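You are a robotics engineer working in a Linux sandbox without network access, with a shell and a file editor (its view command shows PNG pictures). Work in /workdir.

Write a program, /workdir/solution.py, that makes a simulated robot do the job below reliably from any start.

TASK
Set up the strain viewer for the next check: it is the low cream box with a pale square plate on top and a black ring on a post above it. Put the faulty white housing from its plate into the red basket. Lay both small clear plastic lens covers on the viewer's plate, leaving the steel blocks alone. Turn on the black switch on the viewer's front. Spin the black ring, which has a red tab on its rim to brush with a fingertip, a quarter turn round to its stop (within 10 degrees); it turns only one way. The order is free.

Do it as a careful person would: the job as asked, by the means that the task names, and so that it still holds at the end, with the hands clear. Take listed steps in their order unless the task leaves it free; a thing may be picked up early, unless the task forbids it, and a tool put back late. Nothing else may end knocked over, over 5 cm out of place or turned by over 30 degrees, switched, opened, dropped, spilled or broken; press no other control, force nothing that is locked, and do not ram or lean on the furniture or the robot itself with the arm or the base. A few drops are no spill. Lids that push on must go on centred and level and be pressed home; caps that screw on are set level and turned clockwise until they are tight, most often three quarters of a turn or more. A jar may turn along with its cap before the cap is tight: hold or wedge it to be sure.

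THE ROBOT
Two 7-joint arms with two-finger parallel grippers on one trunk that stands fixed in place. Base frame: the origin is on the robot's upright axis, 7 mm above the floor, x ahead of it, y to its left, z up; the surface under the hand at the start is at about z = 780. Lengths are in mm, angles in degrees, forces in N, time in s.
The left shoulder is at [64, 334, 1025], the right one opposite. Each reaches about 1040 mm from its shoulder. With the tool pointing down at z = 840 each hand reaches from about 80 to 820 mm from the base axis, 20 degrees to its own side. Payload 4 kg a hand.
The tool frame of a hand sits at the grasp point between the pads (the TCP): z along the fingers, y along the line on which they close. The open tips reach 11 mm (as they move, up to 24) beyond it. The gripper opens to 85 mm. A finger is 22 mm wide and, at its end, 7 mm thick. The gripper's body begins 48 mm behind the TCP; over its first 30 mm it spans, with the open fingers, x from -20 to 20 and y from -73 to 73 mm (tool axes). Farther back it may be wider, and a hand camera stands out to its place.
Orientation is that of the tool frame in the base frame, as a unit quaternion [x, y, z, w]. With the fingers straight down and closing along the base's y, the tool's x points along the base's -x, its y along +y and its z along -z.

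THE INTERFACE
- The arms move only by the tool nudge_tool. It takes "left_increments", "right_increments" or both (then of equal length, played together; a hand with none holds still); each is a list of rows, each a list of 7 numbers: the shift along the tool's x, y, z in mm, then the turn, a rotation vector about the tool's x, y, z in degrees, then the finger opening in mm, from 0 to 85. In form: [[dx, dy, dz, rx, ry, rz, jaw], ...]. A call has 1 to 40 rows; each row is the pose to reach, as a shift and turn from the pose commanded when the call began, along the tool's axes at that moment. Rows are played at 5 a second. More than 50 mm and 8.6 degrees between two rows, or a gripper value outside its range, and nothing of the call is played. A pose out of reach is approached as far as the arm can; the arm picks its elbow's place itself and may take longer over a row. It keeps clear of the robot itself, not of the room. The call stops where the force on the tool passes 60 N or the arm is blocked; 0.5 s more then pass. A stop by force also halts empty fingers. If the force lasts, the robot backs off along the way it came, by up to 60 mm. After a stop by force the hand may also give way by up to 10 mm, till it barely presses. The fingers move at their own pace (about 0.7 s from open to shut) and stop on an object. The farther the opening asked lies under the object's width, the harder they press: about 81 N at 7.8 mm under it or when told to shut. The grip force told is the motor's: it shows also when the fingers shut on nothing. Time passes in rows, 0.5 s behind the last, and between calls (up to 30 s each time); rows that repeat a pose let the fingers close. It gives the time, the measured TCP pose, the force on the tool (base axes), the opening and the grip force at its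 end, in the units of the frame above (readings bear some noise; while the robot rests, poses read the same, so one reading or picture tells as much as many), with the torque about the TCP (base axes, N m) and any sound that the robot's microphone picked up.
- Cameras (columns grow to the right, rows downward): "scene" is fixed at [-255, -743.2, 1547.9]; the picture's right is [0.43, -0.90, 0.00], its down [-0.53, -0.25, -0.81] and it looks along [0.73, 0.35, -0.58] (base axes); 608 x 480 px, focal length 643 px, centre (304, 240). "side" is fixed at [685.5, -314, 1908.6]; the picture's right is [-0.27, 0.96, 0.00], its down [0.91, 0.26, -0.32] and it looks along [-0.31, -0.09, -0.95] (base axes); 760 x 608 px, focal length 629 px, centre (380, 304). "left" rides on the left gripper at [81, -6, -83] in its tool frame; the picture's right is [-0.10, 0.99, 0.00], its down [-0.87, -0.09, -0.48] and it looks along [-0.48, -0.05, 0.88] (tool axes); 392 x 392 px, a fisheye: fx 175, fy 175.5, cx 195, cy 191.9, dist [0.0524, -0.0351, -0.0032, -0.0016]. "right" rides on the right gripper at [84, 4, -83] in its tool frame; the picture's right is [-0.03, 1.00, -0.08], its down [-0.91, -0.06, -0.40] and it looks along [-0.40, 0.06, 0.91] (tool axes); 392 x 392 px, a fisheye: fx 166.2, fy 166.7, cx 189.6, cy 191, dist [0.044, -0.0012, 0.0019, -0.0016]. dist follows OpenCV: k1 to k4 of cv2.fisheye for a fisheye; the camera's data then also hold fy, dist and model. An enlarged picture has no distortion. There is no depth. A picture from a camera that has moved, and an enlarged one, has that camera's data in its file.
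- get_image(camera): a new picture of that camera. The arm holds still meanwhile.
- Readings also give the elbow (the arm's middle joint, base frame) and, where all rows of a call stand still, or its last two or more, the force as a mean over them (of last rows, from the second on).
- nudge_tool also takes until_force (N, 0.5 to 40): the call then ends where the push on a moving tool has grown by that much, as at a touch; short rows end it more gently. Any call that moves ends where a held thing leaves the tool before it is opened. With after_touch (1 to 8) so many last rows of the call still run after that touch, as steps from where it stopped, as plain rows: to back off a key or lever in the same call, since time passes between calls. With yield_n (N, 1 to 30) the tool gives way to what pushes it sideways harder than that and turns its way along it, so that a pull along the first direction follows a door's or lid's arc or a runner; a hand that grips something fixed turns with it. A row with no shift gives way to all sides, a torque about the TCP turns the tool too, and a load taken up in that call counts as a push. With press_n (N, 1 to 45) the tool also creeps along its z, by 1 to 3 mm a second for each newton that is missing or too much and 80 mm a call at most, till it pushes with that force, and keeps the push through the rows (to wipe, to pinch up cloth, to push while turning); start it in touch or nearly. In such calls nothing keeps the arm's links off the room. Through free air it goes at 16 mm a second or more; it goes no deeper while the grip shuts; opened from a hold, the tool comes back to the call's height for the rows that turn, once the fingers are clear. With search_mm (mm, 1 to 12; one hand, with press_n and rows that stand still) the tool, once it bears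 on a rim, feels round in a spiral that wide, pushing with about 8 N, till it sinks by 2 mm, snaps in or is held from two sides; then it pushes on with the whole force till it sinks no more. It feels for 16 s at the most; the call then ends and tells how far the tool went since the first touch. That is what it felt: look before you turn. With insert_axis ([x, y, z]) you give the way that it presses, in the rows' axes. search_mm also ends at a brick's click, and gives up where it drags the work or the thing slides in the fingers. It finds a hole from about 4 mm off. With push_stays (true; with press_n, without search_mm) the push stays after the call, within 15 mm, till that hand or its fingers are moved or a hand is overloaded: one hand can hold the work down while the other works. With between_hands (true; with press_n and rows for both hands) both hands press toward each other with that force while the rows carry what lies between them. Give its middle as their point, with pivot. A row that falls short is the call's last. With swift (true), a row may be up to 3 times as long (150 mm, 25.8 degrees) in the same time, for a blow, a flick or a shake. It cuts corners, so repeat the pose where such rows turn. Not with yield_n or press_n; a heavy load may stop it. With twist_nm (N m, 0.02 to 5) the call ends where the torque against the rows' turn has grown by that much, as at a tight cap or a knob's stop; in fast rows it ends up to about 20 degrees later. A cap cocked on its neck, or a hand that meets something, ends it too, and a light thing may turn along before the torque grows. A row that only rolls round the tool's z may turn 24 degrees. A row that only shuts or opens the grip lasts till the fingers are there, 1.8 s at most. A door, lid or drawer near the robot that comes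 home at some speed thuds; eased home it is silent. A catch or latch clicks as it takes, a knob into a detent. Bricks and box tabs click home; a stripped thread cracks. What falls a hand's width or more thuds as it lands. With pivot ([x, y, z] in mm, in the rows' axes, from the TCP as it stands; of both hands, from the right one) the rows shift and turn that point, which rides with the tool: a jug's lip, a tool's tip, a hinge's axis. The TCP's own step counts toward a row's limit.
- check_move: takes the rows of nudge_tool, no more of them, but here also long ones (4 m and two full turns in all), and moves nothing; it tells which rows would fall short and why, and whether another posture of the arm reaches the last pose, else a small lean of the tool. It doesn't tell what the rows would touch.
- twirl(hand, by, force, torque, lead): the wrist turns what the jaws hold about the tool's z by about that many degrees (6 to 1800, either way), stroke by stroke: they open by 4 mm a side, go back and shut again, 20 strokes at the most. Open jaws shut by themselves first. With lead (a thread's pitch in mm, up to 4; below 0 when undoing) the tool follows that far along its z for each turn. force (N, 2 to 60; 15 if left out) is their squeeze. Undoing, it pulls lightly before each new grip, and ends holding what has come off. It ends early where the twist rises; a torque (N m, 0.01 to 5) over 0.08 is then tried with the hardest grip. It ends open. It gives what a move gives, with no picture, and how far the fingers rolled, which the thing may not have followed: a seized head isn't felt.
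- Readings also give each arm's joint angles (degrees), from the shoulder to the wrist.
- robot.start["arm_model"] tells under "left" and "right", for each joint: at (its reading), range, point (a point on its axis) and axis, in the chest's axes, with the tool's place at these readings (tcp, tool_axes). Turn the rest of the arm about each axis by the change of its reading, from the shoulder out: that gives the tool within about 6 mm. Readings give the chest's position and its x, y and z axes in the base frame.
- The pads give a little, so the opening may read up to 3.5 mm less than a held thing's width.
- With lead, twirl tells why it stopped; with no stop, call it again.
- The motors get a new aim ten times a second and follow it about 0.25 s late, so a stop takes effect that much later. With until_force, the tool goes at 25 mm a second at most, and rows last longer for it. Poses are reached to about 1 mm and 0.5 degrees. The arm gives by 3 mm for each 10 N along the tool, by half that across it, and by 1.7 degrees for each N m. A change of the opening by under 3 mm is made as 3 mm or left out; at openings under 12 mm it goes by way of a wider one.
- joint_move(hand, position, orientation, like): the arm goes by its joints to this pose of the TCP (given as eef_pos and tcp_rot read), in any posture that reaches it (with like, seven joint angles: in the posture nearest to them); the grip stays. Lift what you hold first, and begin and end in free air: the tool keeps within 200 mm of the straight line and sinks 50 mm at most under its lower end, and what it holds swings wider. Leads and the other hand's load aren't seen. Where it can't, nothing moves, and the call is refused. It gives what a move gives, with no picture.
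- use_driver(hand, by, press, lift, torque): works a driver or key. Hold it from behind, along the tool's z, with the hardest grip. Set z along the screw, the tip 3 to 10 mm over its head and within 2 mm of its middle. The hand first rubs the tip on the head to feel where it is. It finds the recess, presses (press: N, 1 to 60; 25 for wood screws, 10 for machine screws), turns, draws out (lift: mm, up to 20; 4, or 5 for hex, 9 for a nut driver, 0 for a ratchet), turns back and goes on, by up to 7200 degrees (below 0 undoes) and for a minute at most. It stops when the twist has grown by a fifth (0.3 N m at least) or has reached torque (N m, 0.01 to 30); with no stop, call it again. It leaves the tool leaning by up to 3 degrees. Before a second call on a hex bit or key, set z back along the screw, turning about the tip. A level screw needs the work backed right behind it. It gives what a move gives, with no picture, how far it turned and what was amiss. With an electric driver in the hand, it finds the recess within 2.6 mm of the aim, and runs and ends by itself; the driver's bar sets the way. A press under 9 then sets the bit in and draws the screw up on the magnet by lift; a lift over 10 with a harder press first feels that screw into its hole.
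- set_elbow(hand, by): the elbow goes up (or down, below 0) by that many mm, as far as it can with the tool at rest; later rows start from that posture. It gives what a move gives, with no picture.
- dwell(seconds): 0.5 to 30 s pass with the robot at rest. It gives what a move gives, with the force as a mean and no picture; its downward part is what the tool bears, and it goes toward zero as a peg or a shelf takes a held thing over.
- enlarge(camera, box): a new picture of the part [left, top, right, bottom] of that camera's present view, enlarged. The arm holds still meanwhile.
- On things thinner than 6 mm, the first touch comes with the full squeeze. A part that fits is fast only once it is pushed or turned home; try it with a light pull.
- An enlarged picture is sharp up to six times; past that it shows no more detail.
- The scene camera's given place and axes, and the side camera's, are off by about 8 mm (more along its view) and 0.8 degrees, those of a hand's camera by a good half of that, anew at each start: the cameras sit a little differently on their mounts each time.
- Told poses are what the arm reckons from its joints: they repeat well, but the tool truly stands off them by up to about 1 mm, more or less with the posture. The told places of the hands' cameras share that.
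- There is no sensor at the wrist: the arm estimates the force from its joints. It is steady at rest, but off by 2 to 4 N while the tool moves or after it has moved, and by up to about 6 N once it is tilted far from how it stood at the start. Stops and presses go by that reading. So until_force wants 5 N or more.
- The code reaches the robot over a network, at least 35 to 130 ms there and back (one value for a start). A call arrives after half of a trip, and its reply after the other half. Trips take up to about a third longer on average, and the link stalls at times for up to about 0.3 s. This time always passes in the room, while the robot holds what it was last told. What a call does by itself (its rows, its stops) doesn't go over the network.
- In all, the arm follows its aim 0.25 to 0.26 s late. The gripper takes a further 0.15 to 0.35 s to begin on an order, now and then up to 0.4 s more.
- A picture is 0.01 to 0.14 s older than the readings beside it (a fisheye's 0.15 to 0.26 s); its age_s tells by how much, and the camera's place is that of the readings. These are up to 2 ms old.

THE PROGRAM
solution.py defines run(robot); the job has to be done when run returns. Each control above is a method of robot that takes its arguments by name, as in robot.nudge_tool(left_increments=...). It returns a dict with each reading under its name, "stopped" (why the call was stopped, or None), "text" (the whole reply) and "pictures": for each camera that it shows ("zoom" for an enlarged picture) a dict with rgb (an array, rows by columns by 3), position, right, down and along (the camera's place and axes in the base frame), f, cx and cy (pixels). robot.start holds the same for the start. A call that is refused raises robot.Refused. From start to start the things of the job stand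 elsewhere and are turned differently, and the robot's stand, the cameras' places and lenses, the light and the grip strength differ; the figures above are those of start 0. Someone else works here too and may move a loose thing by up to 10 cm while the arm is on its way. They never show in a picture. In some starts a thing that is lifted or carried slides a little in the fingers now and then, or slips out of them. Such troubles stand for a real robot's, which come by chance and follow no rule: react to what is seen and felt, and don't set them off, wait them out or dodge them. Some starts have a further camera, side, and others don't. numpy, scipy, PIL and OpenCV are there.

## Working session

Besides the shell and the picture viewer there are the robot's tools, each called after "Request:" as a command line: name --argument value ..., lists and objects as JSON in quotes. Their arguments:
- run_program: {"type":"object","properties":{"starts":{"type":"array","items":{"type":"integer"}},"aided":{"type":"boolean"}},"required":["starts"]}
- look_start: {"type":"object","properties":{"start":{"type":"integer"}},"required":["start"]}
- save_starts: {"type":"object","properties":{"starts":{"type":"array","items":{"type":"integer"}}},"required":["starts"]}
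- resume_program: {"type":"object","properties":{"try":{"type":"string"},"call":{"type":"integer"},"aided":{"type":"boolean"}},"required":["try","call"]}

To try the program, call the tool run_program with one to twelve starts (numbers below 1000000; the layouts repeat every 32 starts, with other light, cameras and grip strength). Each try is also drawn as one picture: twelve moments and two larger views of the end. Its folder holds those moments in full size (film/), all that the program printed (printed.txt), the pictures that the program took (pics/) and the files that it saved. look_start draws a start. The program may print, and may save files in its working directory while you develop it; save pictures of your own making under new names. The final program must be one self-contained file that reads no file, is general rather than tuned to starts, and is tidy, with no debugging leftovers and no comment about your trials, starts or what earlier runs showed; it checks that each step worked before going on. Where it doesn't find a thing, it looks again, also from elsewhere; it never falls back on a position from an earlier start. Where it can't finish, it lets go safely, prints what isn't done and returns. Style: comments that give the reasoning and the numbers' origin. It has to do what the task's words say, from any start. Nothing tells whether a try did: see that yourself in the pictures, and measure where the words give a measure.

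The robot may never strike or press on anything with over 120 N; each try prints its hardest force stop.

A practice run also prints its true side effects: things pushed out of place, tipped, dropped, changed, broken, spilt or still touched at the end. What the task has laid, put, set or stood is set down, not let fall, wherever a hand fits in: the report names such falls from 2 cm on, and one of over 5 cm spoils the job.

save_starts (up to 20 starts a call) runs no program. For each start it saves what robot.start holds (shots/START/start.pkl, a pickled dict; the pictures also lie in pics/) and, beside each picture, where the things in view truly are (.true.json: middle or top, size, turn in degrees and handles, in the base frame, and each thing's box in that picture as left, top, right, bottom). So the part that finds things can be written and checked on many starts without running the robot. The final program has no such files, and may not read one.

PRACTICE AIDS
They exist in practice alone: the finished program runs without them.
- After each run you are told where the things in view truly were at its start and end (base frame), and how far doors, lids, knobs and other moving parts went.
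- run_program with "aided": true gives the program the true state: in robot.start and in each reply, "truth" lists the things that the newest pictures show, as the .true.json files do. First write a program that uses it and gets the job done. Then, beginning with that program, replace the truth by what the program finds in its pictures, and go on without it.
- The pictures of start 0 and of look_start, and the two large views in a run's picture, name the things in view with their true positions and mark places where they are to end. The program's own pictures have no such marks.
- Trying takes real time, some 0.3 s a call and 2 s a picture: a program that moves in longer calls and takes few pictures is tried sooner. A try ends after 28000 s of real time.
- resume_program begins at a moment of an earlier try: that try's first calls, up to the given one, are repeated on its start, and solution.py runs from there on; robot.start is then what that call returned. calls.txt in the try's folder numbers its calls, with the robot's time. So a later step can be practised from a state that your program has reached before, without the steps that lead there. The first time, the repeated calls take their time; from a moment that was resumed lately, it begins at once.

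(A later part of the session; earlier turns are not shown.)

Request:
run_program --starts '[1003,1004,1005,1006,1007,1008,1009,1010,1011,1012,1013,1014]'

```text
start 1003: the program ran to its end; ended at 472 s after 381 calls; force stops 0; side effects: none; picture: runs/039_start1003/film.png
truly, at the start (base frame, mm): faulty housing middle [512.0, -566.0, 877.0], turned 158.0 degrees; reject basket middle [398.0, -351.0, 809.0], turned 154.0 degrees; sample lens cover middle [339.0, -721.0, 788.0], turned 86.0 degrees; strain viewer stage top [518.0, -613.0, 868.0], turned -87.0 degrees; dull lens cover middle [801.0, -510.0, 788.0], turned -112.0 degrees; strain viewer switch middle [410.0, -618.0, 830.0], turned to 0.0 degrees (shut 0.0, open 90.0); strain viewer filter ring middle [510.0, -613.0, 1051.0], turned to 0.0 degrees (shut 0.0, open 90.0); thickness gauge plunger middle [477.0, -91.0, 1021.0], slid to -0.0 (shut 0.0, open 43.0)
truly, at the end (base frame, mm): faulty housing middle [400.0, -351.0, 793.0], turned -116.0 degrees; reject basket middle [399.0, -351.0, 809.0], turned 154.0 degrees; sample lens cover middle [492.0, -641.0, 876.0], turned 63.0 degrees; strain viewer stage top [518.0, -613.0, 868.0], turned -87.0 degrees; dull lens cover middle [545.0, -584.0, 876.0], turned 167.0 degrees; strain viewer switch middle [410.0, -618.0, 830.0], turned to 90.0 degrees (shut 0.0, open 90.0); strain viewer filter ring middle [513.0, -615.0, 1051.0], turned to 90.0 degrees (shut 0.0, open 90.0); colour chip middle [377.0, 733.0, 786.0], turned -90.0 degrees
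truly, parts that move: strain viewer switch turns from 0 (shut) to 90 (open) degrees: 0 at the start, 0 to 90 on the way, 90 at the end; strain viewer filter ring turns from 0 (shut) to 90 (open) degrees: 0 at the start, 0 to 90 on the way, 90 at the end; thickness gauge plunger slides from 0 (shut) to 43 (open) mm: -0 at the start, -0 to -0 on the way, -0 at the end; test bench third drawer slides from 0 (shut) to 328 (open) mm: 0 at the start, 0 to 0 on the way, 0 at the end
The strain viewer is set up.

start 1004: the program ran to its end; ended at 315 s after 180 calls; force stops 0; side effects: none; picture: runs/039_start1004/film.png
truly, at the start (base frame, mm): faulty housing middle [439.0, -612.0, 855.0], turned 172.0 degrees; reject basket middle [416.0, -371.0, 789.0], turned 10.0 degrees; sample lens cover middle [336.0, -785.0, 768.0], turned -53.0 degrees; strain viewer stage top [492.0, -637.0, 846.0], turned -96.0 degrees; dull lens cover middle [706.0, -528.0, 768.0], turned 72.0 degrees; strain viewer switch middle [388.0, -627.0, 809.0], turned to 0.0 degrees (shut 0.0, open 90.0); strain viewer filter ring middle [485.0, -636.0, 1024.0], turned to 0.0 degrees (shut 0.0, open 90.0); thickness gauge plunger middle [527.0, -127.0, 995.0], slid to -0.0 (shut 0.0, open 42.0)
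truly, at the end (base frame, mm): faulty housing middle [412.0, -374.0, 772.0], turned -110.0 degrees; reject basket middle [416.0, -371.0, 789.0], turned 10.0 degrees; sample lens cover middle [463.0, -662.0, 853.0], turned -51.0 degrees; strain viewer stage top [492.0, -637.0, 846.0], turned -96.0 degrees; dull lens cover middle [523.0, -612.0, 853.0], turned 41.0 degrees; strain viewer switch middle [388.0, -627.0, 809.0], turned to 90.0 degrees (shut 0.0, open 90.0); strain viewer filter ring middle [488.0, -639.0, 1024.0], turned to 90.0 degrees (shut 0.0, open 90.0); light booth light selector middle [571.0, 177.0, 1178.0], turned to 0.0 degrees (shut 0.0, open 120.0)
truly, parts that move: strain viewer switch turns from 0 (shut) to 90 (open) degrees: 0 at the start, 0 to 90 on the way, 90 at the end; strain viewer filter ring turns from 0 (shut) to 90 (open) degrees: 0 at the start, 0 to 90 on the way, 90 at the end; thickness gauge plunger slides from 0 (shut) to 42 (open) mm: -0 at the start, -0 to -0 on the way, -0 at the end; test bench third drawer slides from 0 (shut) to 320 (open) mm: 0 at the start, 0 to 0 on the way, 0 at the end; light booth light selector turns from 0 (shut) to 120 (open) degrees: 0 at the start, 0 to 0 on the way, 0 at the end
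The strain viewer is set up.

start 1005: the program ran to its end; ended at 328 s after 187 calls; force stops 0; side effects: none; picture: runs/039_start1005/film.png
truly, at the start (base frame, mm): faulty housing middle [547.0, -574.0, 878.0], turned -101.0 degrees; reject basket middle [431.0, -288.0, 809.0], turned 164.0 degrees; sample lens cover middle [329.0, -846.0, 788.0], turned -25.0 degrees; strain viewer stage top [511.0, -613.0, 868.0], turned -92.0 degrees; dull lens cover middle [758.0, -458.0, 788.0], turned -20.0 degrees; strain viewer switch middle [403.0, -609.0, 830.0], turned to 0.0 degrees (shut 0.0, open 90.0); strain viewer filter ring middle [504.0, -613.0, 1053.0], turned to 0.0 degrees (shut 0.0, open 90.0); thickness gauge plunger middle [517.0, -83.0, 1023.0], slid to -0.0 (shut 0.0, open 43.0); light booth light selector middle [544.0, 234.0, 1213.0], turned to 0.0 degrees (shut 0.0, open 120.0)
truly, at the end (base frame, mm): faulty housing middle [432.0, -288.0, 792.0], turned 164.0 degrees; reject basket middle [431.0, -288.0, 809.0], turned 164.0 degrees; sample lens cover middle [483.0, -640.0, 876.0], turned 28.0 degrees; strain viewer stage top [511.0, -613.0, 868.0], turned -92.0 degrees; dull lens cover middle [485.0, -584.0, 876.0], turned -77.0 degrees; strain viewer switch middle [403.0, -609.0, 830.0], turned to 90.0 degrees (shut 0.0, open 90.0); strain viewer filter ring middle [506.0, -615.0, 1053.0], turned to 90.0 degrees (shut 0.0, open 90.0); light booth light selector middle [544.0, 234.0, 1213.0], turned to 0.0 degrees (shut 0.0, open 120.0); colour record sheet middle [418.0, 384.0, 780.0], its own corners [[346.0, 481.0, 780.0], [355.0, 279.0, 780.0], [490.0, 286.0, 780.0], [480.0, 488.0, 780.0]], 100%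 lying open
truly, parts that move: strain viewer switch turns from 0 (shut) to 90 (open) degrees: 0 at the start, 0 to 90 on the way, 90 at the end; strain viewer filter ring turns from 0 (shut) to 90 (open) degrees: 0 at the start, 0 to 90 on the way, 90 at the end; thickness gauge plunger slides from 0 (shut) to 43 (open) mm: -0 at the start, -0 to -0 on the way, -0 at the end; light booth light selector turns from 0 (shut) to 120 (open) degrees: 0 at the start, 0 to 0 on the way, 0 at the end; test bench third drawer slides from 0 (shut) to 332 (open) mm: 0 at the start, 0 to 0 on the way, 0 at the end
The strain viewer is set up.

start 1006: the program ran to its end; ended at 363 s after 229 calls; force stops 0; side effects: none; picture: runs/039_start1006/film.png
truly, at the start (base frame, mm): faulty housing middle [528.0, -744.0, 850.0], turned 99.0 degrees; reject basket middle [420.0, -461.0, 784.0], turned 104.0 degrees; sample lens cover middle [542.0, -874.0, 764.0], turned 122.0 degrees; strain viewer stage top [524.0, -703.0, 841.0], turned -95.0 degrees; dull lens cover middle [730.0, -686.0, 764.0], turned 160.0 degrees; strain viewer switch middle [420.0, -694.0, 804.0], turned to 0.0 degrees (shut 0.0, open 90.0); strain viewer filter ring middle [517.0, -702.0, 1019.0], turned to 0.0 degrees (shut 0.0, open 90.0); light booth light selector middle [596.0, 106.0, 1172.0], turned to -0.0 degrees (shut 0.0, open 120.0); thickness gauge plunger middle [554.0, -196.0, 990.0], slid to -0.0 (shut 0.0, open 42.0)
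truly, at the end (base frame, mm): faulty housing middle [422.0, -460.0, 768.0], turned 5.0 degrees; reject basket middle [420.0, -461.0, 784.0], turned 104.0 degrees; sample lens cover middle [496.0, -726.0, 849.0], turned 144.0 degrees; strain viewer stage top [524.0, -703.0, 841.0], turned -95.0 degrees; dull lens cover middle [553.0, -679.0, 849.0], turned 148.0 degrees; strain viewer switch middle [420.0, -694.0, 804.0], turned to 90.0 degrees (shut 0.0, open 90.0); strain viewer filter ring middle [519.0, -705.0, 1019.0], turned to 90.0 degrees (shut 0.0, open 90.0); light booth light selector middle [596.0, 106.0, 1172.0], turned to -0.0 degrees (shut 0.0, open 120.0); colour record sheet middle [482.0, 256.0, 757.0], its own corners [[418.0, 353.0, 756.0], [417.0, 159.0, 757.0], [546.0, 158.0, 756.0], [547.0, 352.0, 756.0]], 100% lying open
truly, parts that move: strain viewer switch turns from 0 (shut) to 90 (open) degrees: 0 at the start, 0 to 90 on the way, 90 at the end; strain viewer filter ring turns from 0 (shut) to 90 (open) degrees: 0 at the start, 0 to 90 on the way, 90 at the end; light booth light selector turns from 0 (shut) to 120 (open) degrees: -0 at the start, -0 to -0 on the way, -0 at the end; thickness gauge plunger slides from 0 (shut) to 42 (open) mm: -0 at the start, -0 to -0 on the way, -0 at the end; test bench third drawer slides from 0 (shut) to 318 (open) mm: 0 at the start, 0 to 0 on the way, 0 at the end
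The strain viewer is set up.

start 1007: the program ran to its end; ended at 395 s after 250 calls; force stops 0; side effects: none; picture: runs/039_start1007/film.png
truly, at the start (base frame, mm): faulty housing middle [302.0, -669.0, 997.0], turned 30.0 degrees; reject basket middle [349.0, -941.0, 920.0], turned 10.0 degrees; sample lens cover middle [162.0, -464.0, 896.0], turned 146.0 degrees; strain viewer stage top [278.0, -725.0, 986.0], turned 96.0 degrees; dull lens cover middle [54.0, -879.0, 896.0], turned 33.0 degrees; strain viewer switch middle [399.0, -713.0, 943.0], turned to 0.0 degrees (shut 0.0, open 90.0); strain viewer filter ring middle [286.0, -725.0, 1194.0], turned to 0.0 degrees (shut 0.0, open 90.0)
truly, at the end (base frame, mm): faulty housing middle [298.0, -972.0, 901.0], turned 40.0 degrees; reject basket middle [349.0, -941.0, 920.0], turned 10.0 degrees; sample lens cover middle [312.0, -754.0, 995.0], turned -159.0 degrees; strain viewer stage top [278.0, -725.0, 986.0], turned 96.0 degrees; dull lens cover middle [243.0, -697.0, 995.0], turned 35.0 degrees; strain viewer switch middle [399.0, -713.0, 943.0], turned to 90.0 degrees (shut 0.0, open 90.0); strain viewer filter ring middle [283.0, -722.0, 1194.0], turned to 90.0 degrees (shut 0.0, open 90.0)
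truly, parts that move: strain viewer switch turns from 0 (shut) to 90 (open) degrees: 0 at the start, 0 to 90 on the way, 90 at the end; strain viewer filter ring turns from 0 (shut) to 90 (open) degrees: 0 at the start, 0 to 90 on the way, 90 at the end; test bench third drawer slides from 0 (shut) to 372 (open) mm: 0 at the start, 0 to 0 on the way, 0 at the end; thickness gauge plunger slides from 0 (shut) to 49 (open) mm: -0 at the start, -0 to -0 on the way, -0 at the end
Trying again: the housing isn't seen where it was.
The strain viewer is set up.

start 1008: the program ran to its end; ended at 344 s after 217 calls; force stops 0; side effects: none; picture: runs/039_start1008/film.png
truly, at the start (base frame, mm): faulty housing middle [567.0, -714.0, 881.0], turned 61.0 degrees; reject basket middle [436.0, -439.0, 813.0], turned -129.0 degrees; sample lens cover middle [522.0, -944.0, 792.0], turned 47.0 degrees; strain viewer stage top [504.0, -704.0, 871.0], turned -89.0 degrees; dull lens cover middle [817.0, -607.0, 792.0], turned 94.0 degrees; strain viewer switch middle [398.0, -706.0, 834.0], turned to 0.0 degrees (shut 0.0, open 90.0); strain viewer filter ring middle [497.0, -704.0, 1053.0], turned to 0.0 degrees (shut 0.0, open 90.0); light booth light selector middle [484.0, 127.0, 1210.0], turned to 0.0 degrees (shut 0.0, open 120.0); thickness gauge plunger middle [477.0, -185.0, 1023.0], slid to -0.0 (shut 0.0, open 43.0)
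truly, at the end (base frame, mm): faulty housing middle [422.0, -424.0, 797.0], turned 164.0 degrees; reject basket middle [436.0, -439.0, 813.0], turned -129.0 degrees; sample lens cover middle [478.0, -731.0, 879.0], turned 137.0 degrees; strain viewer stage top [504.0, -704.0, 871.0], turned -89.0 degrees; dull lens cover middle [531.0, -677.0, 879.0], turned 50.0 degrees; strain viewer switch middle [398.0, -706.0, 834.0], turned to 90.0 degrees (shut 0.0, open 90.0); strain viewer filter ring middle [500.0, -706.0, 1053.0], turned to 90.0 degrees (shut 0.0, open 90.0); colour chip middle [324.0, 634.0, 790.0], turned -85.0 degrees; colour chip middle [323.0, 710.0, 790.0], turned -90.0 degrees; chip tray middle [360.0, 711.0, 798.0], turned -89.0 degrees; colour chip middle [400.0, 636.0, 790.0], turned -92.0 degrees; colour chip middle [321.0, 785.0, 790.0], turned -92.0 degrees; colour chip middle [398.0, 712.0, 790.0], turned -92.0 degrees
truly, parts that move: strain viewer switch turns from 0 (shut) to 90 (open) degrees: 0 at the start, 0 to 90 on the way, 90 at the end; strain viewer filter ring turns from 0 (shut) to 90 (open) degrees: 0 at the start, 0 to 90 on the way, 90 at the end; light booth light selector turns from 0 (shut) to 120 (open) degrees: 0 at the start, 0 to 0 on the way, 0 at the end; thickness gauge plunger slides from 0 (shut) to 43 (open) mm: -0 at the start, -0 to -0 on the way, -0 at the end; test bench third drawer slides from 0 (shut) to 325 (open) mm: 0 at the start, 0 to 0 on the way, 0 at the end; force test stand down button slides from 0 (shut) to 4 (open) mm: -0 at the start, -0 to -0 on the way, -0 at the end; force test stand up button slides from 0 (shut) to 4 (open) mm: -0 at the start, -0 to -0 on the way, -0 at the end
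The strain viewer is set up.

start 1009: the program ran to its end; ended at 330 s after 182 calls; force stops 0; side effects: none; picture: runs/039_start1009/film.png
truly, at the start (base frame, mm): faulty housing middle [496.0, -425.0, 842.0], turned -58.0 degrees; reject basket middle [466.0, -174.0, 776.0], turned 73.0 degrees; sample lens cover middle [440.0, -634.0, 755.0], turned 160.0 degrees; strain viewer stage top [473.0, -478.0, 833.0], turned -88.0 degrees; dull lens cover middle [798.0, -238.0, 755.0], turned 171.0 degrees; strain viewer switch middle [369.0, -482.0, 796.0], turned to 0.0 degrees (shut 0.0, open 90.0); strain viewer filter ring middle [466.0, -478.0, 1010.0], turned to 0.0 degrees (shut 0.0, open 90.0); thickness gauge plunger middle [436.0, 28.0, 981.0], slid to -0.0 (shut 0.0, open 42.0)
truly, at the end (base frame, mm): faulty housing middle [463.0, -174.0, 760.0], turned 163.0 degrees; reject basket middle [466.0, -174.0, 776.0], turned 73.0 degrees; sample lens cover middle [446.0, -506.0, 840.0], turned 167.0 degrees; strain viewer stage top [473.0, -478.0, 833.0], turned -88.0 degrees; dull lens cover middle [496.0, -451.0, 840.0], turned 77.0 degrees; strain viewer switch middle [369.0, -482.0, 796.0], turned to 90.0 degrees (shut 0.0, open 90.0); strain viewer filter ring middle [468.0, -480.0, 1010.0], turned to 90.0 degrees (shut 0.0, open 90.0); light booth light selector middle [437.0, 333.0, 1163.0], turned to 0.0 degrees (shut 0.0, open 120.0); colour record sheet middle [304.0, 466.0, 748.0], its own corners [[228.0, 554.0, 748.0], [253.0, 362.0, 748.0], [381.0, 378.0, 748.0], [356.0, 570.0, 748.0]], 100% lying open
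truly, parts that move: strain viewer switch turns from 0 (shut) to 90 (open) degrees: 0 at the start, 0 to 90 on the way, 90 at the end; strain viewer filter ring turns from 0 (shut) to 90 (open) degrees: 0 at the start, 0 to 90 on the way, 90 at the end; thickness gauge plunger slides from 0 (shut) to 42 (open) mm: -0 at the start, -0 to -0 on the way, -0 at the end; test bench third drawer slides from 0 (shut) to 318 (open) mm: 0 at the start, 0 to 0 on the way, 0 at the end; light booth light selector turns from 0 (shut) to 120 (open) degrees: 0 at the start, 0 to 0 on the way, 0 at the end
The strain viewer is set up.

start 1010: the program ran to its end; ended at 307 s after 189 calls; force stops 0; side effects: none; picture: runs/039_start1010/film.png
truly, at the start (base frame, mm): faulty housing middle [547.0, -695.0, 890.0], turned 59.0 degrees; reject basket middle [567.0, -304.0, 821.0], turned -176.0 degrees; sample lens cover middle [646.0, -882.0, 800.0], turned -171.0 degrees; strain viewer stage top [586.0, -669.0, 880.0], turned -89.0 degrees; dull lens cover middle [756.0, -465.0, 800.0], turned -150.0 degrees; strain viewer switch middle [478.0, -671.0, 842.0], turned to 0.0 degrees (shut 0.0, open 90.0); strain viewer filter ring middle [579.0, -669.0, 1064.0], turned to 0.0 degrees (shut 0.0, open 90.0); light booth light selector middle [566.0, 172.0, 1222.0], turned to 0.0 degrees (shut 0.0, open 120.0); thickness gauge plunger middle [559.0, -143.0, 1034.0], slid to -0.0 (shut 0.0, open 43.0)
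truly, at the end (base frame, mm): faulty housing middle [563.0, -307.0, 805.0], turned 95.0 degrees; reject basket middle [567.0, -304.0, 821.0], turned -176.0 degrees; sample lens cover middle [559.0, -697.0, 888.0], turned -149.0 degrees; strain viewer stage top [586.0, -669.0, 880.0], turned -89.0 degrees; dull lens cover middle [612.0, -640.0, 888.0], turned -179.0 degrees; strain viewer switch middle [478.0, -671.0, 842.0], turned to 89.5 degrees (shut 0.0, open 90.0); strain viewer filter ring middle [581.0, -671.0, 1064.0], turned to 90.0 degrees (shut 0.0, open 90.0); light booth light selector middle [566.0, 172.0, 1222.0], turned to 0.0 degrees (shut 0.0, open 120.0); colour record sheet middle [432.0, 313.0, 793.0], its own corners [[355.0, 406.0, 792.0], [376.0, 206.0, 792.0], [509.0, 221.0, 792.0], [488.0, 420.0, 792.0]], 100% lying open
truly, parts that move: strain viewer switch turns from 0 (shut) to 90 (open) degrees: 0 at the start, 0 to 89.5 on the way, 89.5 at the end; strain viewer filter ring turns from 0 (shut) to 90 (open) degrees: 0 at the start, 0 to 90 on the way, 90 at the end; light booth light selector turns from 0 (shut) to 120 (open) degrees: 0 at the start, 0 to 0 on the way, 0 at the end; thickness gauge plunger slides from 0 (shut) to 43 (open) mm: -0 at the start, -0 to -0 on the way, -0 at the end; test bench third drawer slides from 0 (shut) to 329 (open) mm: 0 at the start, 0 to 0 on the way, 0 at the end
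The strain viewer is set up.

start 1011: the program ran to its end; ended at 344 s after 196 calls; force stops 0; side effects: none; picture: runs/039_start1011/film.png
truly, at the start (base frame, mm): faulty housing middle [601.0, -600.0, 863.0], turned 53.0 degrees; reject basket middle [458.0, -376.0, 797.0], turned -86.0 degrees; sample lens cover middle [489.0, -639.0, 776.0], turned -18.0 degrees; strain viewer stage top [628.0, -578.0, 854.0], turned -83.0 degrees; dull lens cover middle [645.0, -206.0, 776.0], turned -67.0 degrees; strain viewer switch middle [523.0, -591.0, 817.0], turned to 0.0 degrees (shut 0.0, open 90.0); strain viewer filter ring middle [621.0, -579.0, 1034.0], turned to 0.0 degrees (shut 0.0, open 90.0); thickness gauge plunger middle [552.0, -70.0, 1004.0], slid to -0.0 (shut 0.0, open 42.0); light booth light selector middle [530.0, 238.0, 1189.0], turned to -0.0 degrees (shut 0.0, open 120.0)
truly, at the end (base frame, mm): faulty housing middle [457.0, -379.0, 780.0], turned 94.0 degrees; reject basket middle [458.0, -376.0, 797.0], turned -86.0 degrees; sample lens cover middle [599.0, -555.0, 862.0], turned -23.0 degrees; strain viewer stage top [628.0, -578.0, 854.0], turned -83.0 degrees; dull lens cover middle [659.0, -602.0, 862.0], turned -113.0 degrees; strain viewer switch middle [523.0, -591.0, 817.0], turned to 90.0 degrees (shut 0.0, open 90.0); strain viewer filter ring middle [624.0, -581.0, 1034.0], turned to 90.0 degrees (shut 0.0, open 90.0); colour chip middle [325.0, 722.0, 774.0], turned -80.0 degrees; colour chip middle [316.0, 797.0, 774.0], turned -84.0 degrees
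truly, parts that move: strain viewer switch turns from 0 (shut) to 90 (open) degrees: 0 at the start, 0 to 90 on the way, 90 at the end; strain viewer filter ring turns from 0 (shut) to 90 (open) degrees: 0 at the start, 0 to 90 on the way, 90 at the end; thickness gauge plunger slides from 0 (shut) to 42 (open) mm: -0 at the start, -0 to -0 on the way, -0 at the end; light booth light selector turns from 0 (shut) to 120 (open) degrees: -0 at the start, -0 to -0 on the way, -0 at the end; test bench third drawer slides from 0 (shut) to 322 (open) mm: 0 at the start, 0 to 0 on the way, 0 at the end
The strain viewer is set up.

start 1012: the program ran to its end; ended at 369 s after 196 calls; force stops 0; side effects: none; picture: runs/039_start1012/film.png
truly, at the start (base frame, mm): faulty housing middle [428.0, -527.0, 958.0], turned 112.0 degrees; reject basket middle [475.0, -282.0, 884.0], turned -13.0 degrees; sample lens cover middle [394.0, -748.0, 861.0], turned 127.0 degrees; strain viewer stage top [492.0, -555.0, 947.0], turned -92.0 degrees; dull lens cover middle [657.0, -312.0, 861.0], turned 139.0 degrees; strain viewer switch middle [376.0, -550.0, 906.0], turned to 0.0 degrees (shut 0.0, open 90.0); strain viewer filter ring middle [485.0, -554.0, 1145.0], turned to 0.0 degrees (shut 0.0, open 90.0); light booth light selector middle [527.0, 351.0, 1316.0], turned to 0.0 degrees (shut 0.0, open 120.0); colour record sheet middle [392.0, 511.0, 853.0], its own corners [[315.0, 615.0, 853.0], [325.0, 399.0, 853.0], [469.0, 406.0, 853.0], [459.0, 622.0, 853.0]], 100% lying open; thickness gauge plunger middle [498.0, 12.0, 1113.0], slid to -0.0 (shut 0.0, open 46.0); duster middle [732.0, -186.0, 853.0], its own corners [[820.0, -98.0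, 854.0], [648.0, -98.0, 854.0], [646.0, -270.0, 854.0], [818.0, -270.0, 854.0]], 100% lying open
truly, at the end (base frame, mm): faulty housing middle [526.0, -297.0, 866.0], turned 167.0 degrees; reject basket middle [475.0, -282.0, 884.0], turned -13.0 degrees; sample lens cover middle [461.0, -584.0, 956.0], turned 132.0 degrees; strain viewer stage top [492.0, -555.0, 947.0], turned -92.0 degrees; dull lens cover middle [524.0, -526.0, 956.0], turned 66.0 degrees; strain viewer switch middle [376.0, -550.0, 906.0], turned to 90.0 degrees (shut 0.0, open 90.0); strain viewer filter ring middle [487.0, -557.0, 1145.0], turned to 90.0 degrees (shut 0.0, open 90.0); light booth light selector middle [527.0, 351.0, 1316.0], turned to 0.0 degrees (shut 0.0, open 120.0); colour record sheet middle [392.0, 511.0, 853.0], its own corners [[315.0, 615.0, 853.0], [325.0, 399.0, 853.0], [469.0, 406.0, 853.0], [459.0, 622.0, 853.0]], 100% lying open; thickness gauge plunger middle [498.0, 12.0, 1113.0], slid to -0.0 (shut 0.0, open 46.0)
truly, parts that move: strain viewer switch turns from 0 (shut) to 90 (open) degrees: 0 at the start, 0 to 90 on the way, 90 at the end; strain viewer filter ring turns from 0 (shut) to 90 (open) degrees: 0 at the start, 0 to 90 on the way, 90 at the end; light booth light selector turns from 0 (shut) to 120 (open) degrees: 0 at the start, 0 to 0 on the way, 0 at the end; thickness gauge plunger slides from 0 (shut) to 46 (open) mm: -0 at the start, -0 to -0 on the way, -0 at the end; test bench third drawer slides from 0 (shut) to 355 (open) mm: 0 at the start, 0 to 0 on the way, 0 at the end
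Trying again: the fingers missed the lens cover.
The strain viewer is set up.

start 1013: the program ran to its end; ended at 343 s after 184 calls; force stops 0; side effects: none; picture: runs/039_start1013/film.png
truly, at the start (base frame, mm): faulty housing middle [555.0, -493.0, 981.0], turned -136.0 degrees; reject basket middle [425.0, -245.0, 904.0], turned -10.0 degrees; sample lens cover middle [298.0, -772.0, 880.0], turned 54.0 degrees; strain viewer stage top [527.0, -515.0, 970.0], turned -88.0 degrees; dull lens cover middle [819.0, -511.0, 880.0], turned -50.0 degrees; strain viewer switch middle [406.0, -519.0, 927.0], turned to 0.0 degrees (shut 0.0, open 90.0); strain viewer filter ring middle [519.0, -515.0, 1175.0], turned to 0.0 degrees (shut 0.0, open 90.0); thickness gauge plunger middle [493.0, 72.0, 1142.0], slid to -0.0 (shut 0.0, open 48.0); colour record sheet middle [347.0, 581.0, 872.0], its own corners [[260.0, 684.0, 872.0], [286.0, 461.0, 872.0], [434.0, 478.0, 872.0], [409.0, 701.0, 872.0]], 100% lying open
truly, at the end (base frame, mm): faulty housing middle [423.0, -246.0, 885.0], turned -129.0 degrees; reject basket middle [425.0, -245.0, 904.0], turned -10.0 degrees; sample lens cover middle [496.0, -548.0, 978.0], turned 46.0 degrees; strain viewer stage top [527.0, -515.0, 970.0], turned -88.0 degrees; dull lens cover middle [557.0, -486.0, 978.0], turned -88.0 degrees; strain viewer switch middle [406.0, -519.0, 927.0], turned to 90.0 degrees (shut 0.0, open 90.0); strain viewer filter ring middle [521.0, -518.0, 1175.0], turned to 90.0 degrees (shut 0.0, open 90.0); thickness gauge plunger middle [493.0, 72.0, 1142.0], slid to -0.0 (shut 0.0, open 48.0); colour record sheet middle [347.0, 581.0, 872.0], its own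 corners [[260.0, 684.0, 872.0], [286.0, 461.0, 872.0], [434.0, 478.0, 872.0], [409.0, 701.0, 872.0]], 100% lying open
truly, parts that move: strain viewer switch turns from 0 (shut) to 90 (open) degrees: 0 at the start, 0 to 90 on the way, 90 at the end; strain viewer filter ring turns from 0 (shut) to 90 (open) degrees: 0 at the start, 0 to 90 on the way, 90 at the end; thickness gauge plunger slides from 0 (shut) to 48 (open) mm: -0 at the start, -0 to -0 on the way, -0 at the end; test bench third drawer slides from 0 (shut) to 368 (open) mm: 0 at the start, 0 to 0 on the way, 0 at the end
The strain viewer is set up.

start 1014: the program ran to its end; ended at 438 s after 228 calls; force stops 0; side effects: none; picture: runs/039_start1014/film.png
truly, at the start (base frame, mm): faulty housing middle [514.0, -565.0, 990.0], turned 77.0 degrees; reject basket middle [436.0, -256.0, 915.0], turned 176.0 degrees; sample lens cover middle [278.0, -855.0, 890.0], turned 15.0 degrees; strain viewer stage top [437.0, -596.0, 981.0], turned -92.0 degrees; dull lens cover middle [343.0, -415.0, 890.0], turned -56.0 degrees; strain viewer switch middle [315.0, -592.0, 938.0], turned to 0.0 degrees (shut 0.0, open 90.0); strain viewer filter ring middle [429.0, -595.0, 1188.0], turned to 0.0 degrees (shut 0.0, open 90.0); colour record sheet middle [316.0, 517.0, 882.0], its own corners [[233.0, 626.0, 882.0], [247.0, 400.0, 882.0], [398.0, 409.0, 882.0], [384.0, 635.0, 882.0]], 100% lying open; thickness gauge plunger middle [434.0, -3.0, 1154.0], slid to -0.0 (shut 0.0, open 48.0); test bench third drawer middle [346.0, -583.0, 745.0], slid to 0.0 (shut 0.0, open 371.0)
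truly, at the end (base frame, mm): faulty housing middle [435.0, -254.0, 896.0], turned -94.0 degrees; reject basket middle [436.0, -256.0, 915.0], turned 176.0 degrees; sample lens cover middle [406.0, -565.0, 989.0], turned 14.0 degrees; strain viewer stage top [437.0, -596.0, 981.0], turned -92.0 degrees; dull lens cover middle [404.0, -626.0, 989.0], turned 127.0 degrees; strain viewer switch middle [315.0, -592.0, 938.0], turned to 90.0 degrees (shut 0.0, open 90.0); strain viewer filter ring middle [432.0, -598.0, 1188.0], turned to 90.0 degrees (shut 0.0, open 90.0); colour record sheet middle [316.0, 517.0, 882.0], its own corners [[233.0, 626.0, 882.0], [247.0, 400.0, 882.0], [398.0, 409.0, 882.0], [384.0, 635.0, 882.0]], 100% lying open; thickness gauge plunger middle [434.0, -3.0, 1154.0], slid to -0.0 (shut 0.0, open 48.0)
truly, parts that move: strain viewer switch turns from 0 (shut) to 90 (open) degrees: 0 at the start, 0 to 90 on the way, 90 at the end; strain viewer filter ring turns from 0 (shut) to 90 (open) degrees: 0 at the start, 0 to 90 on the way, 90 at the end; thickness gauge plunger slides from 0 (shut) to 48 (open) mm: -0 at the start, -0 to -0 on the way, -0 at the end; test bench third drawer slides from 0 (shut) to 371 (open) mm: 0 at the start, 0 to 0 on the way, 0 at the end; light booth light selector turns from 0 (shut) to 120 (open) degrees: 0 at the start, 0 to 0 on the way, 0 at the end
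Trying again: the arm was stopped on its way (stopped (right hand): the held thing left the tool; the commanded pose is now the measured one).
Trying again: the housing isn't seen where it was.
The strain viewer is set up.
```

View /workdir/runs/039_start1014/film.png

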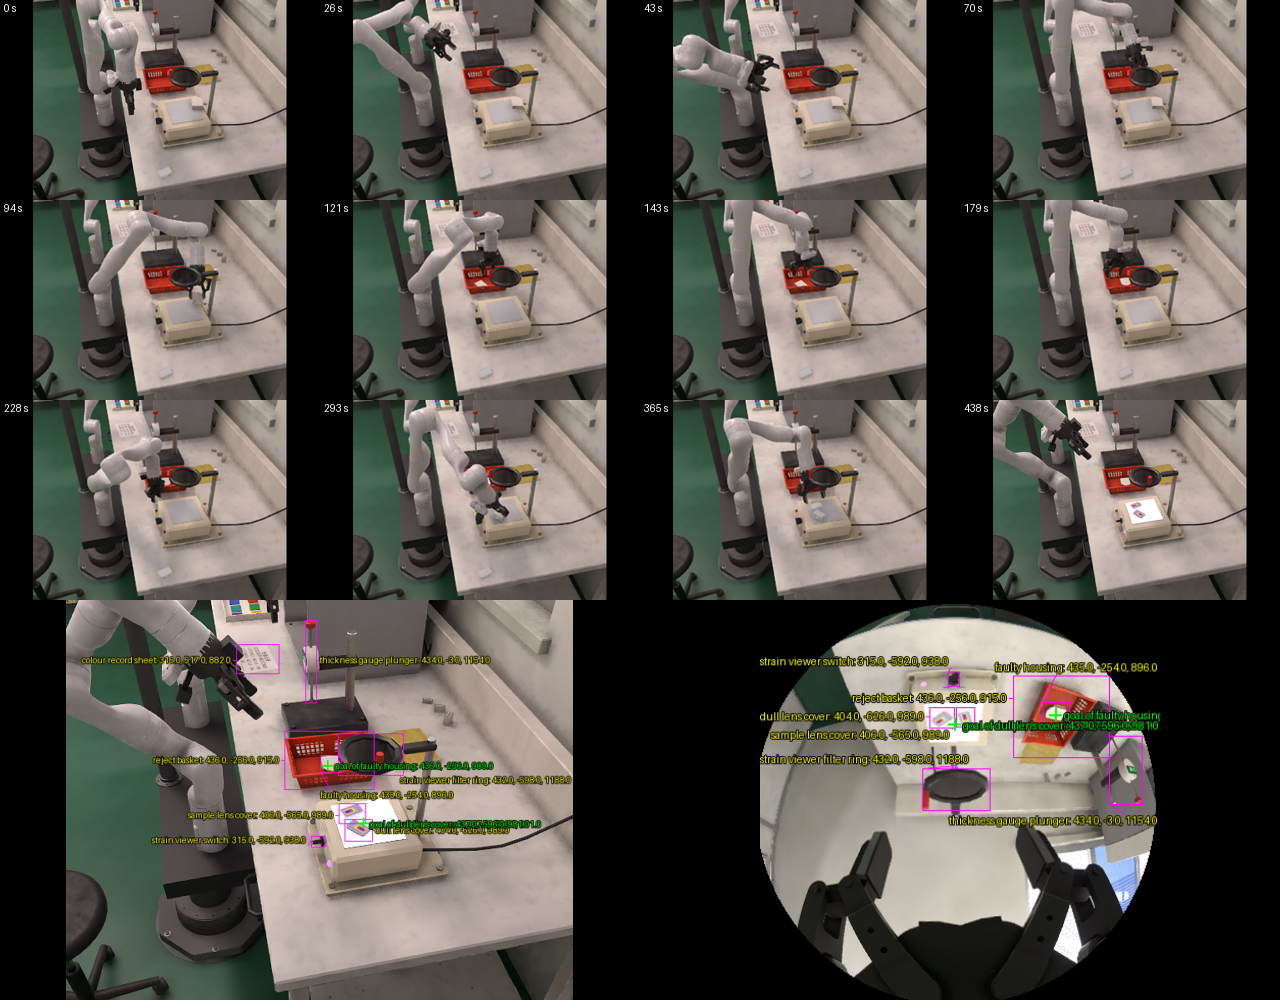

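View /workdir/runs/039_start1010/film.png

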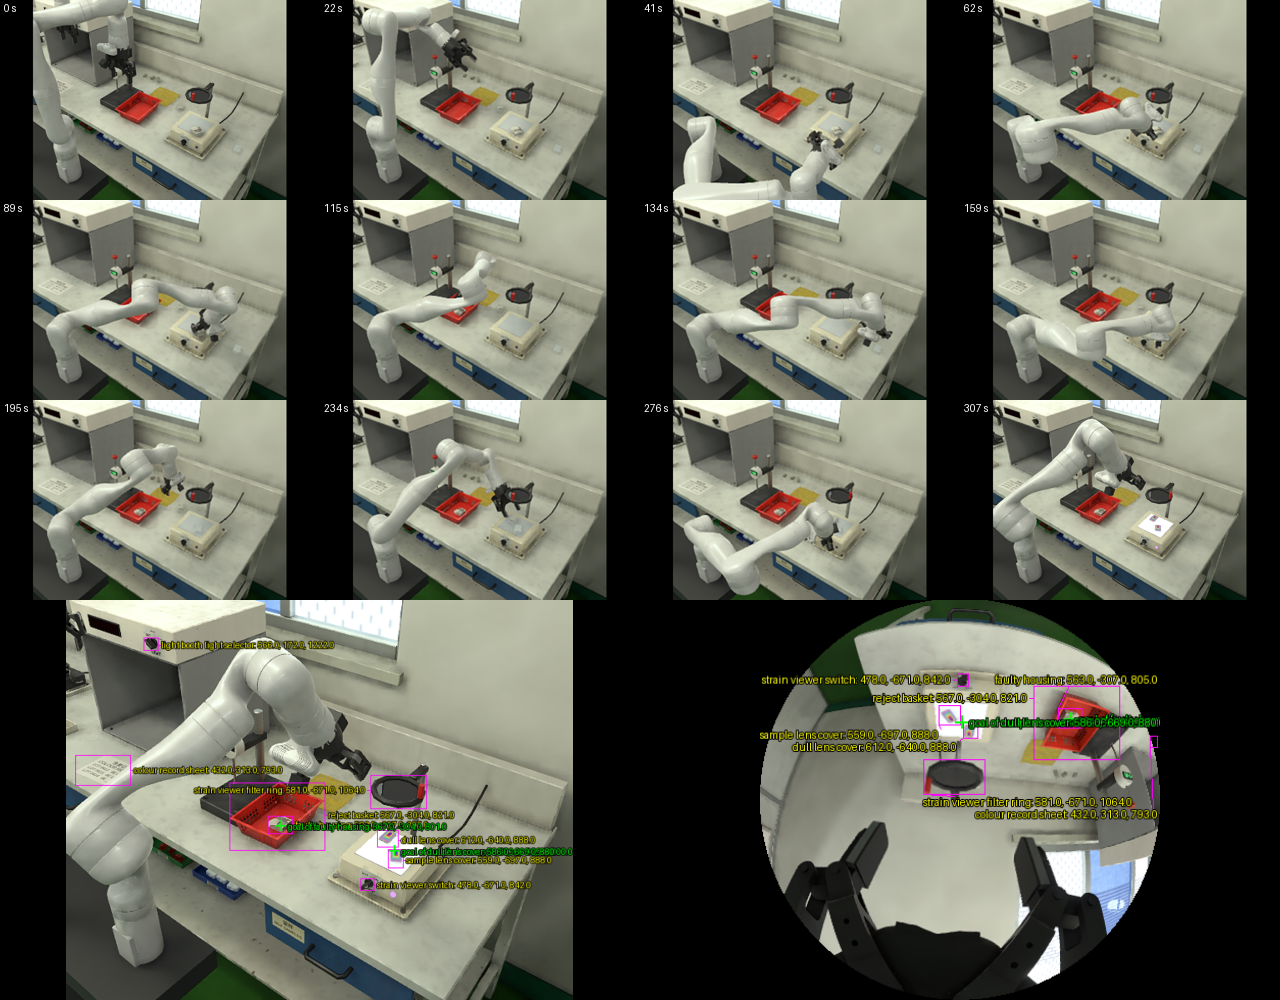

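```bash
cd /workdir && cmp solution.py runs/039_start1014/solution.py && cmp solution.py dev/lib.py && echo "solution.py is the file that was run"; grep -n -i -E "start [0-9]|trial|debug|earlier run|open\(|pickle|truth|TEST DROP" solution.py
```

```text
solution.py is the file that was run
```

```bash
cd /workdir && python3 -m py_compile solution.py && echo compiles && wc -l solution.py && cmp solution.py dev/lib.py && echo "same as dev/lib.py"; grep -nE "open\(|pickle|truth|imwrite|\.save\(" solution.py | head
```

```text
compiles
2163 solution.py
same as dev/lib.py
```

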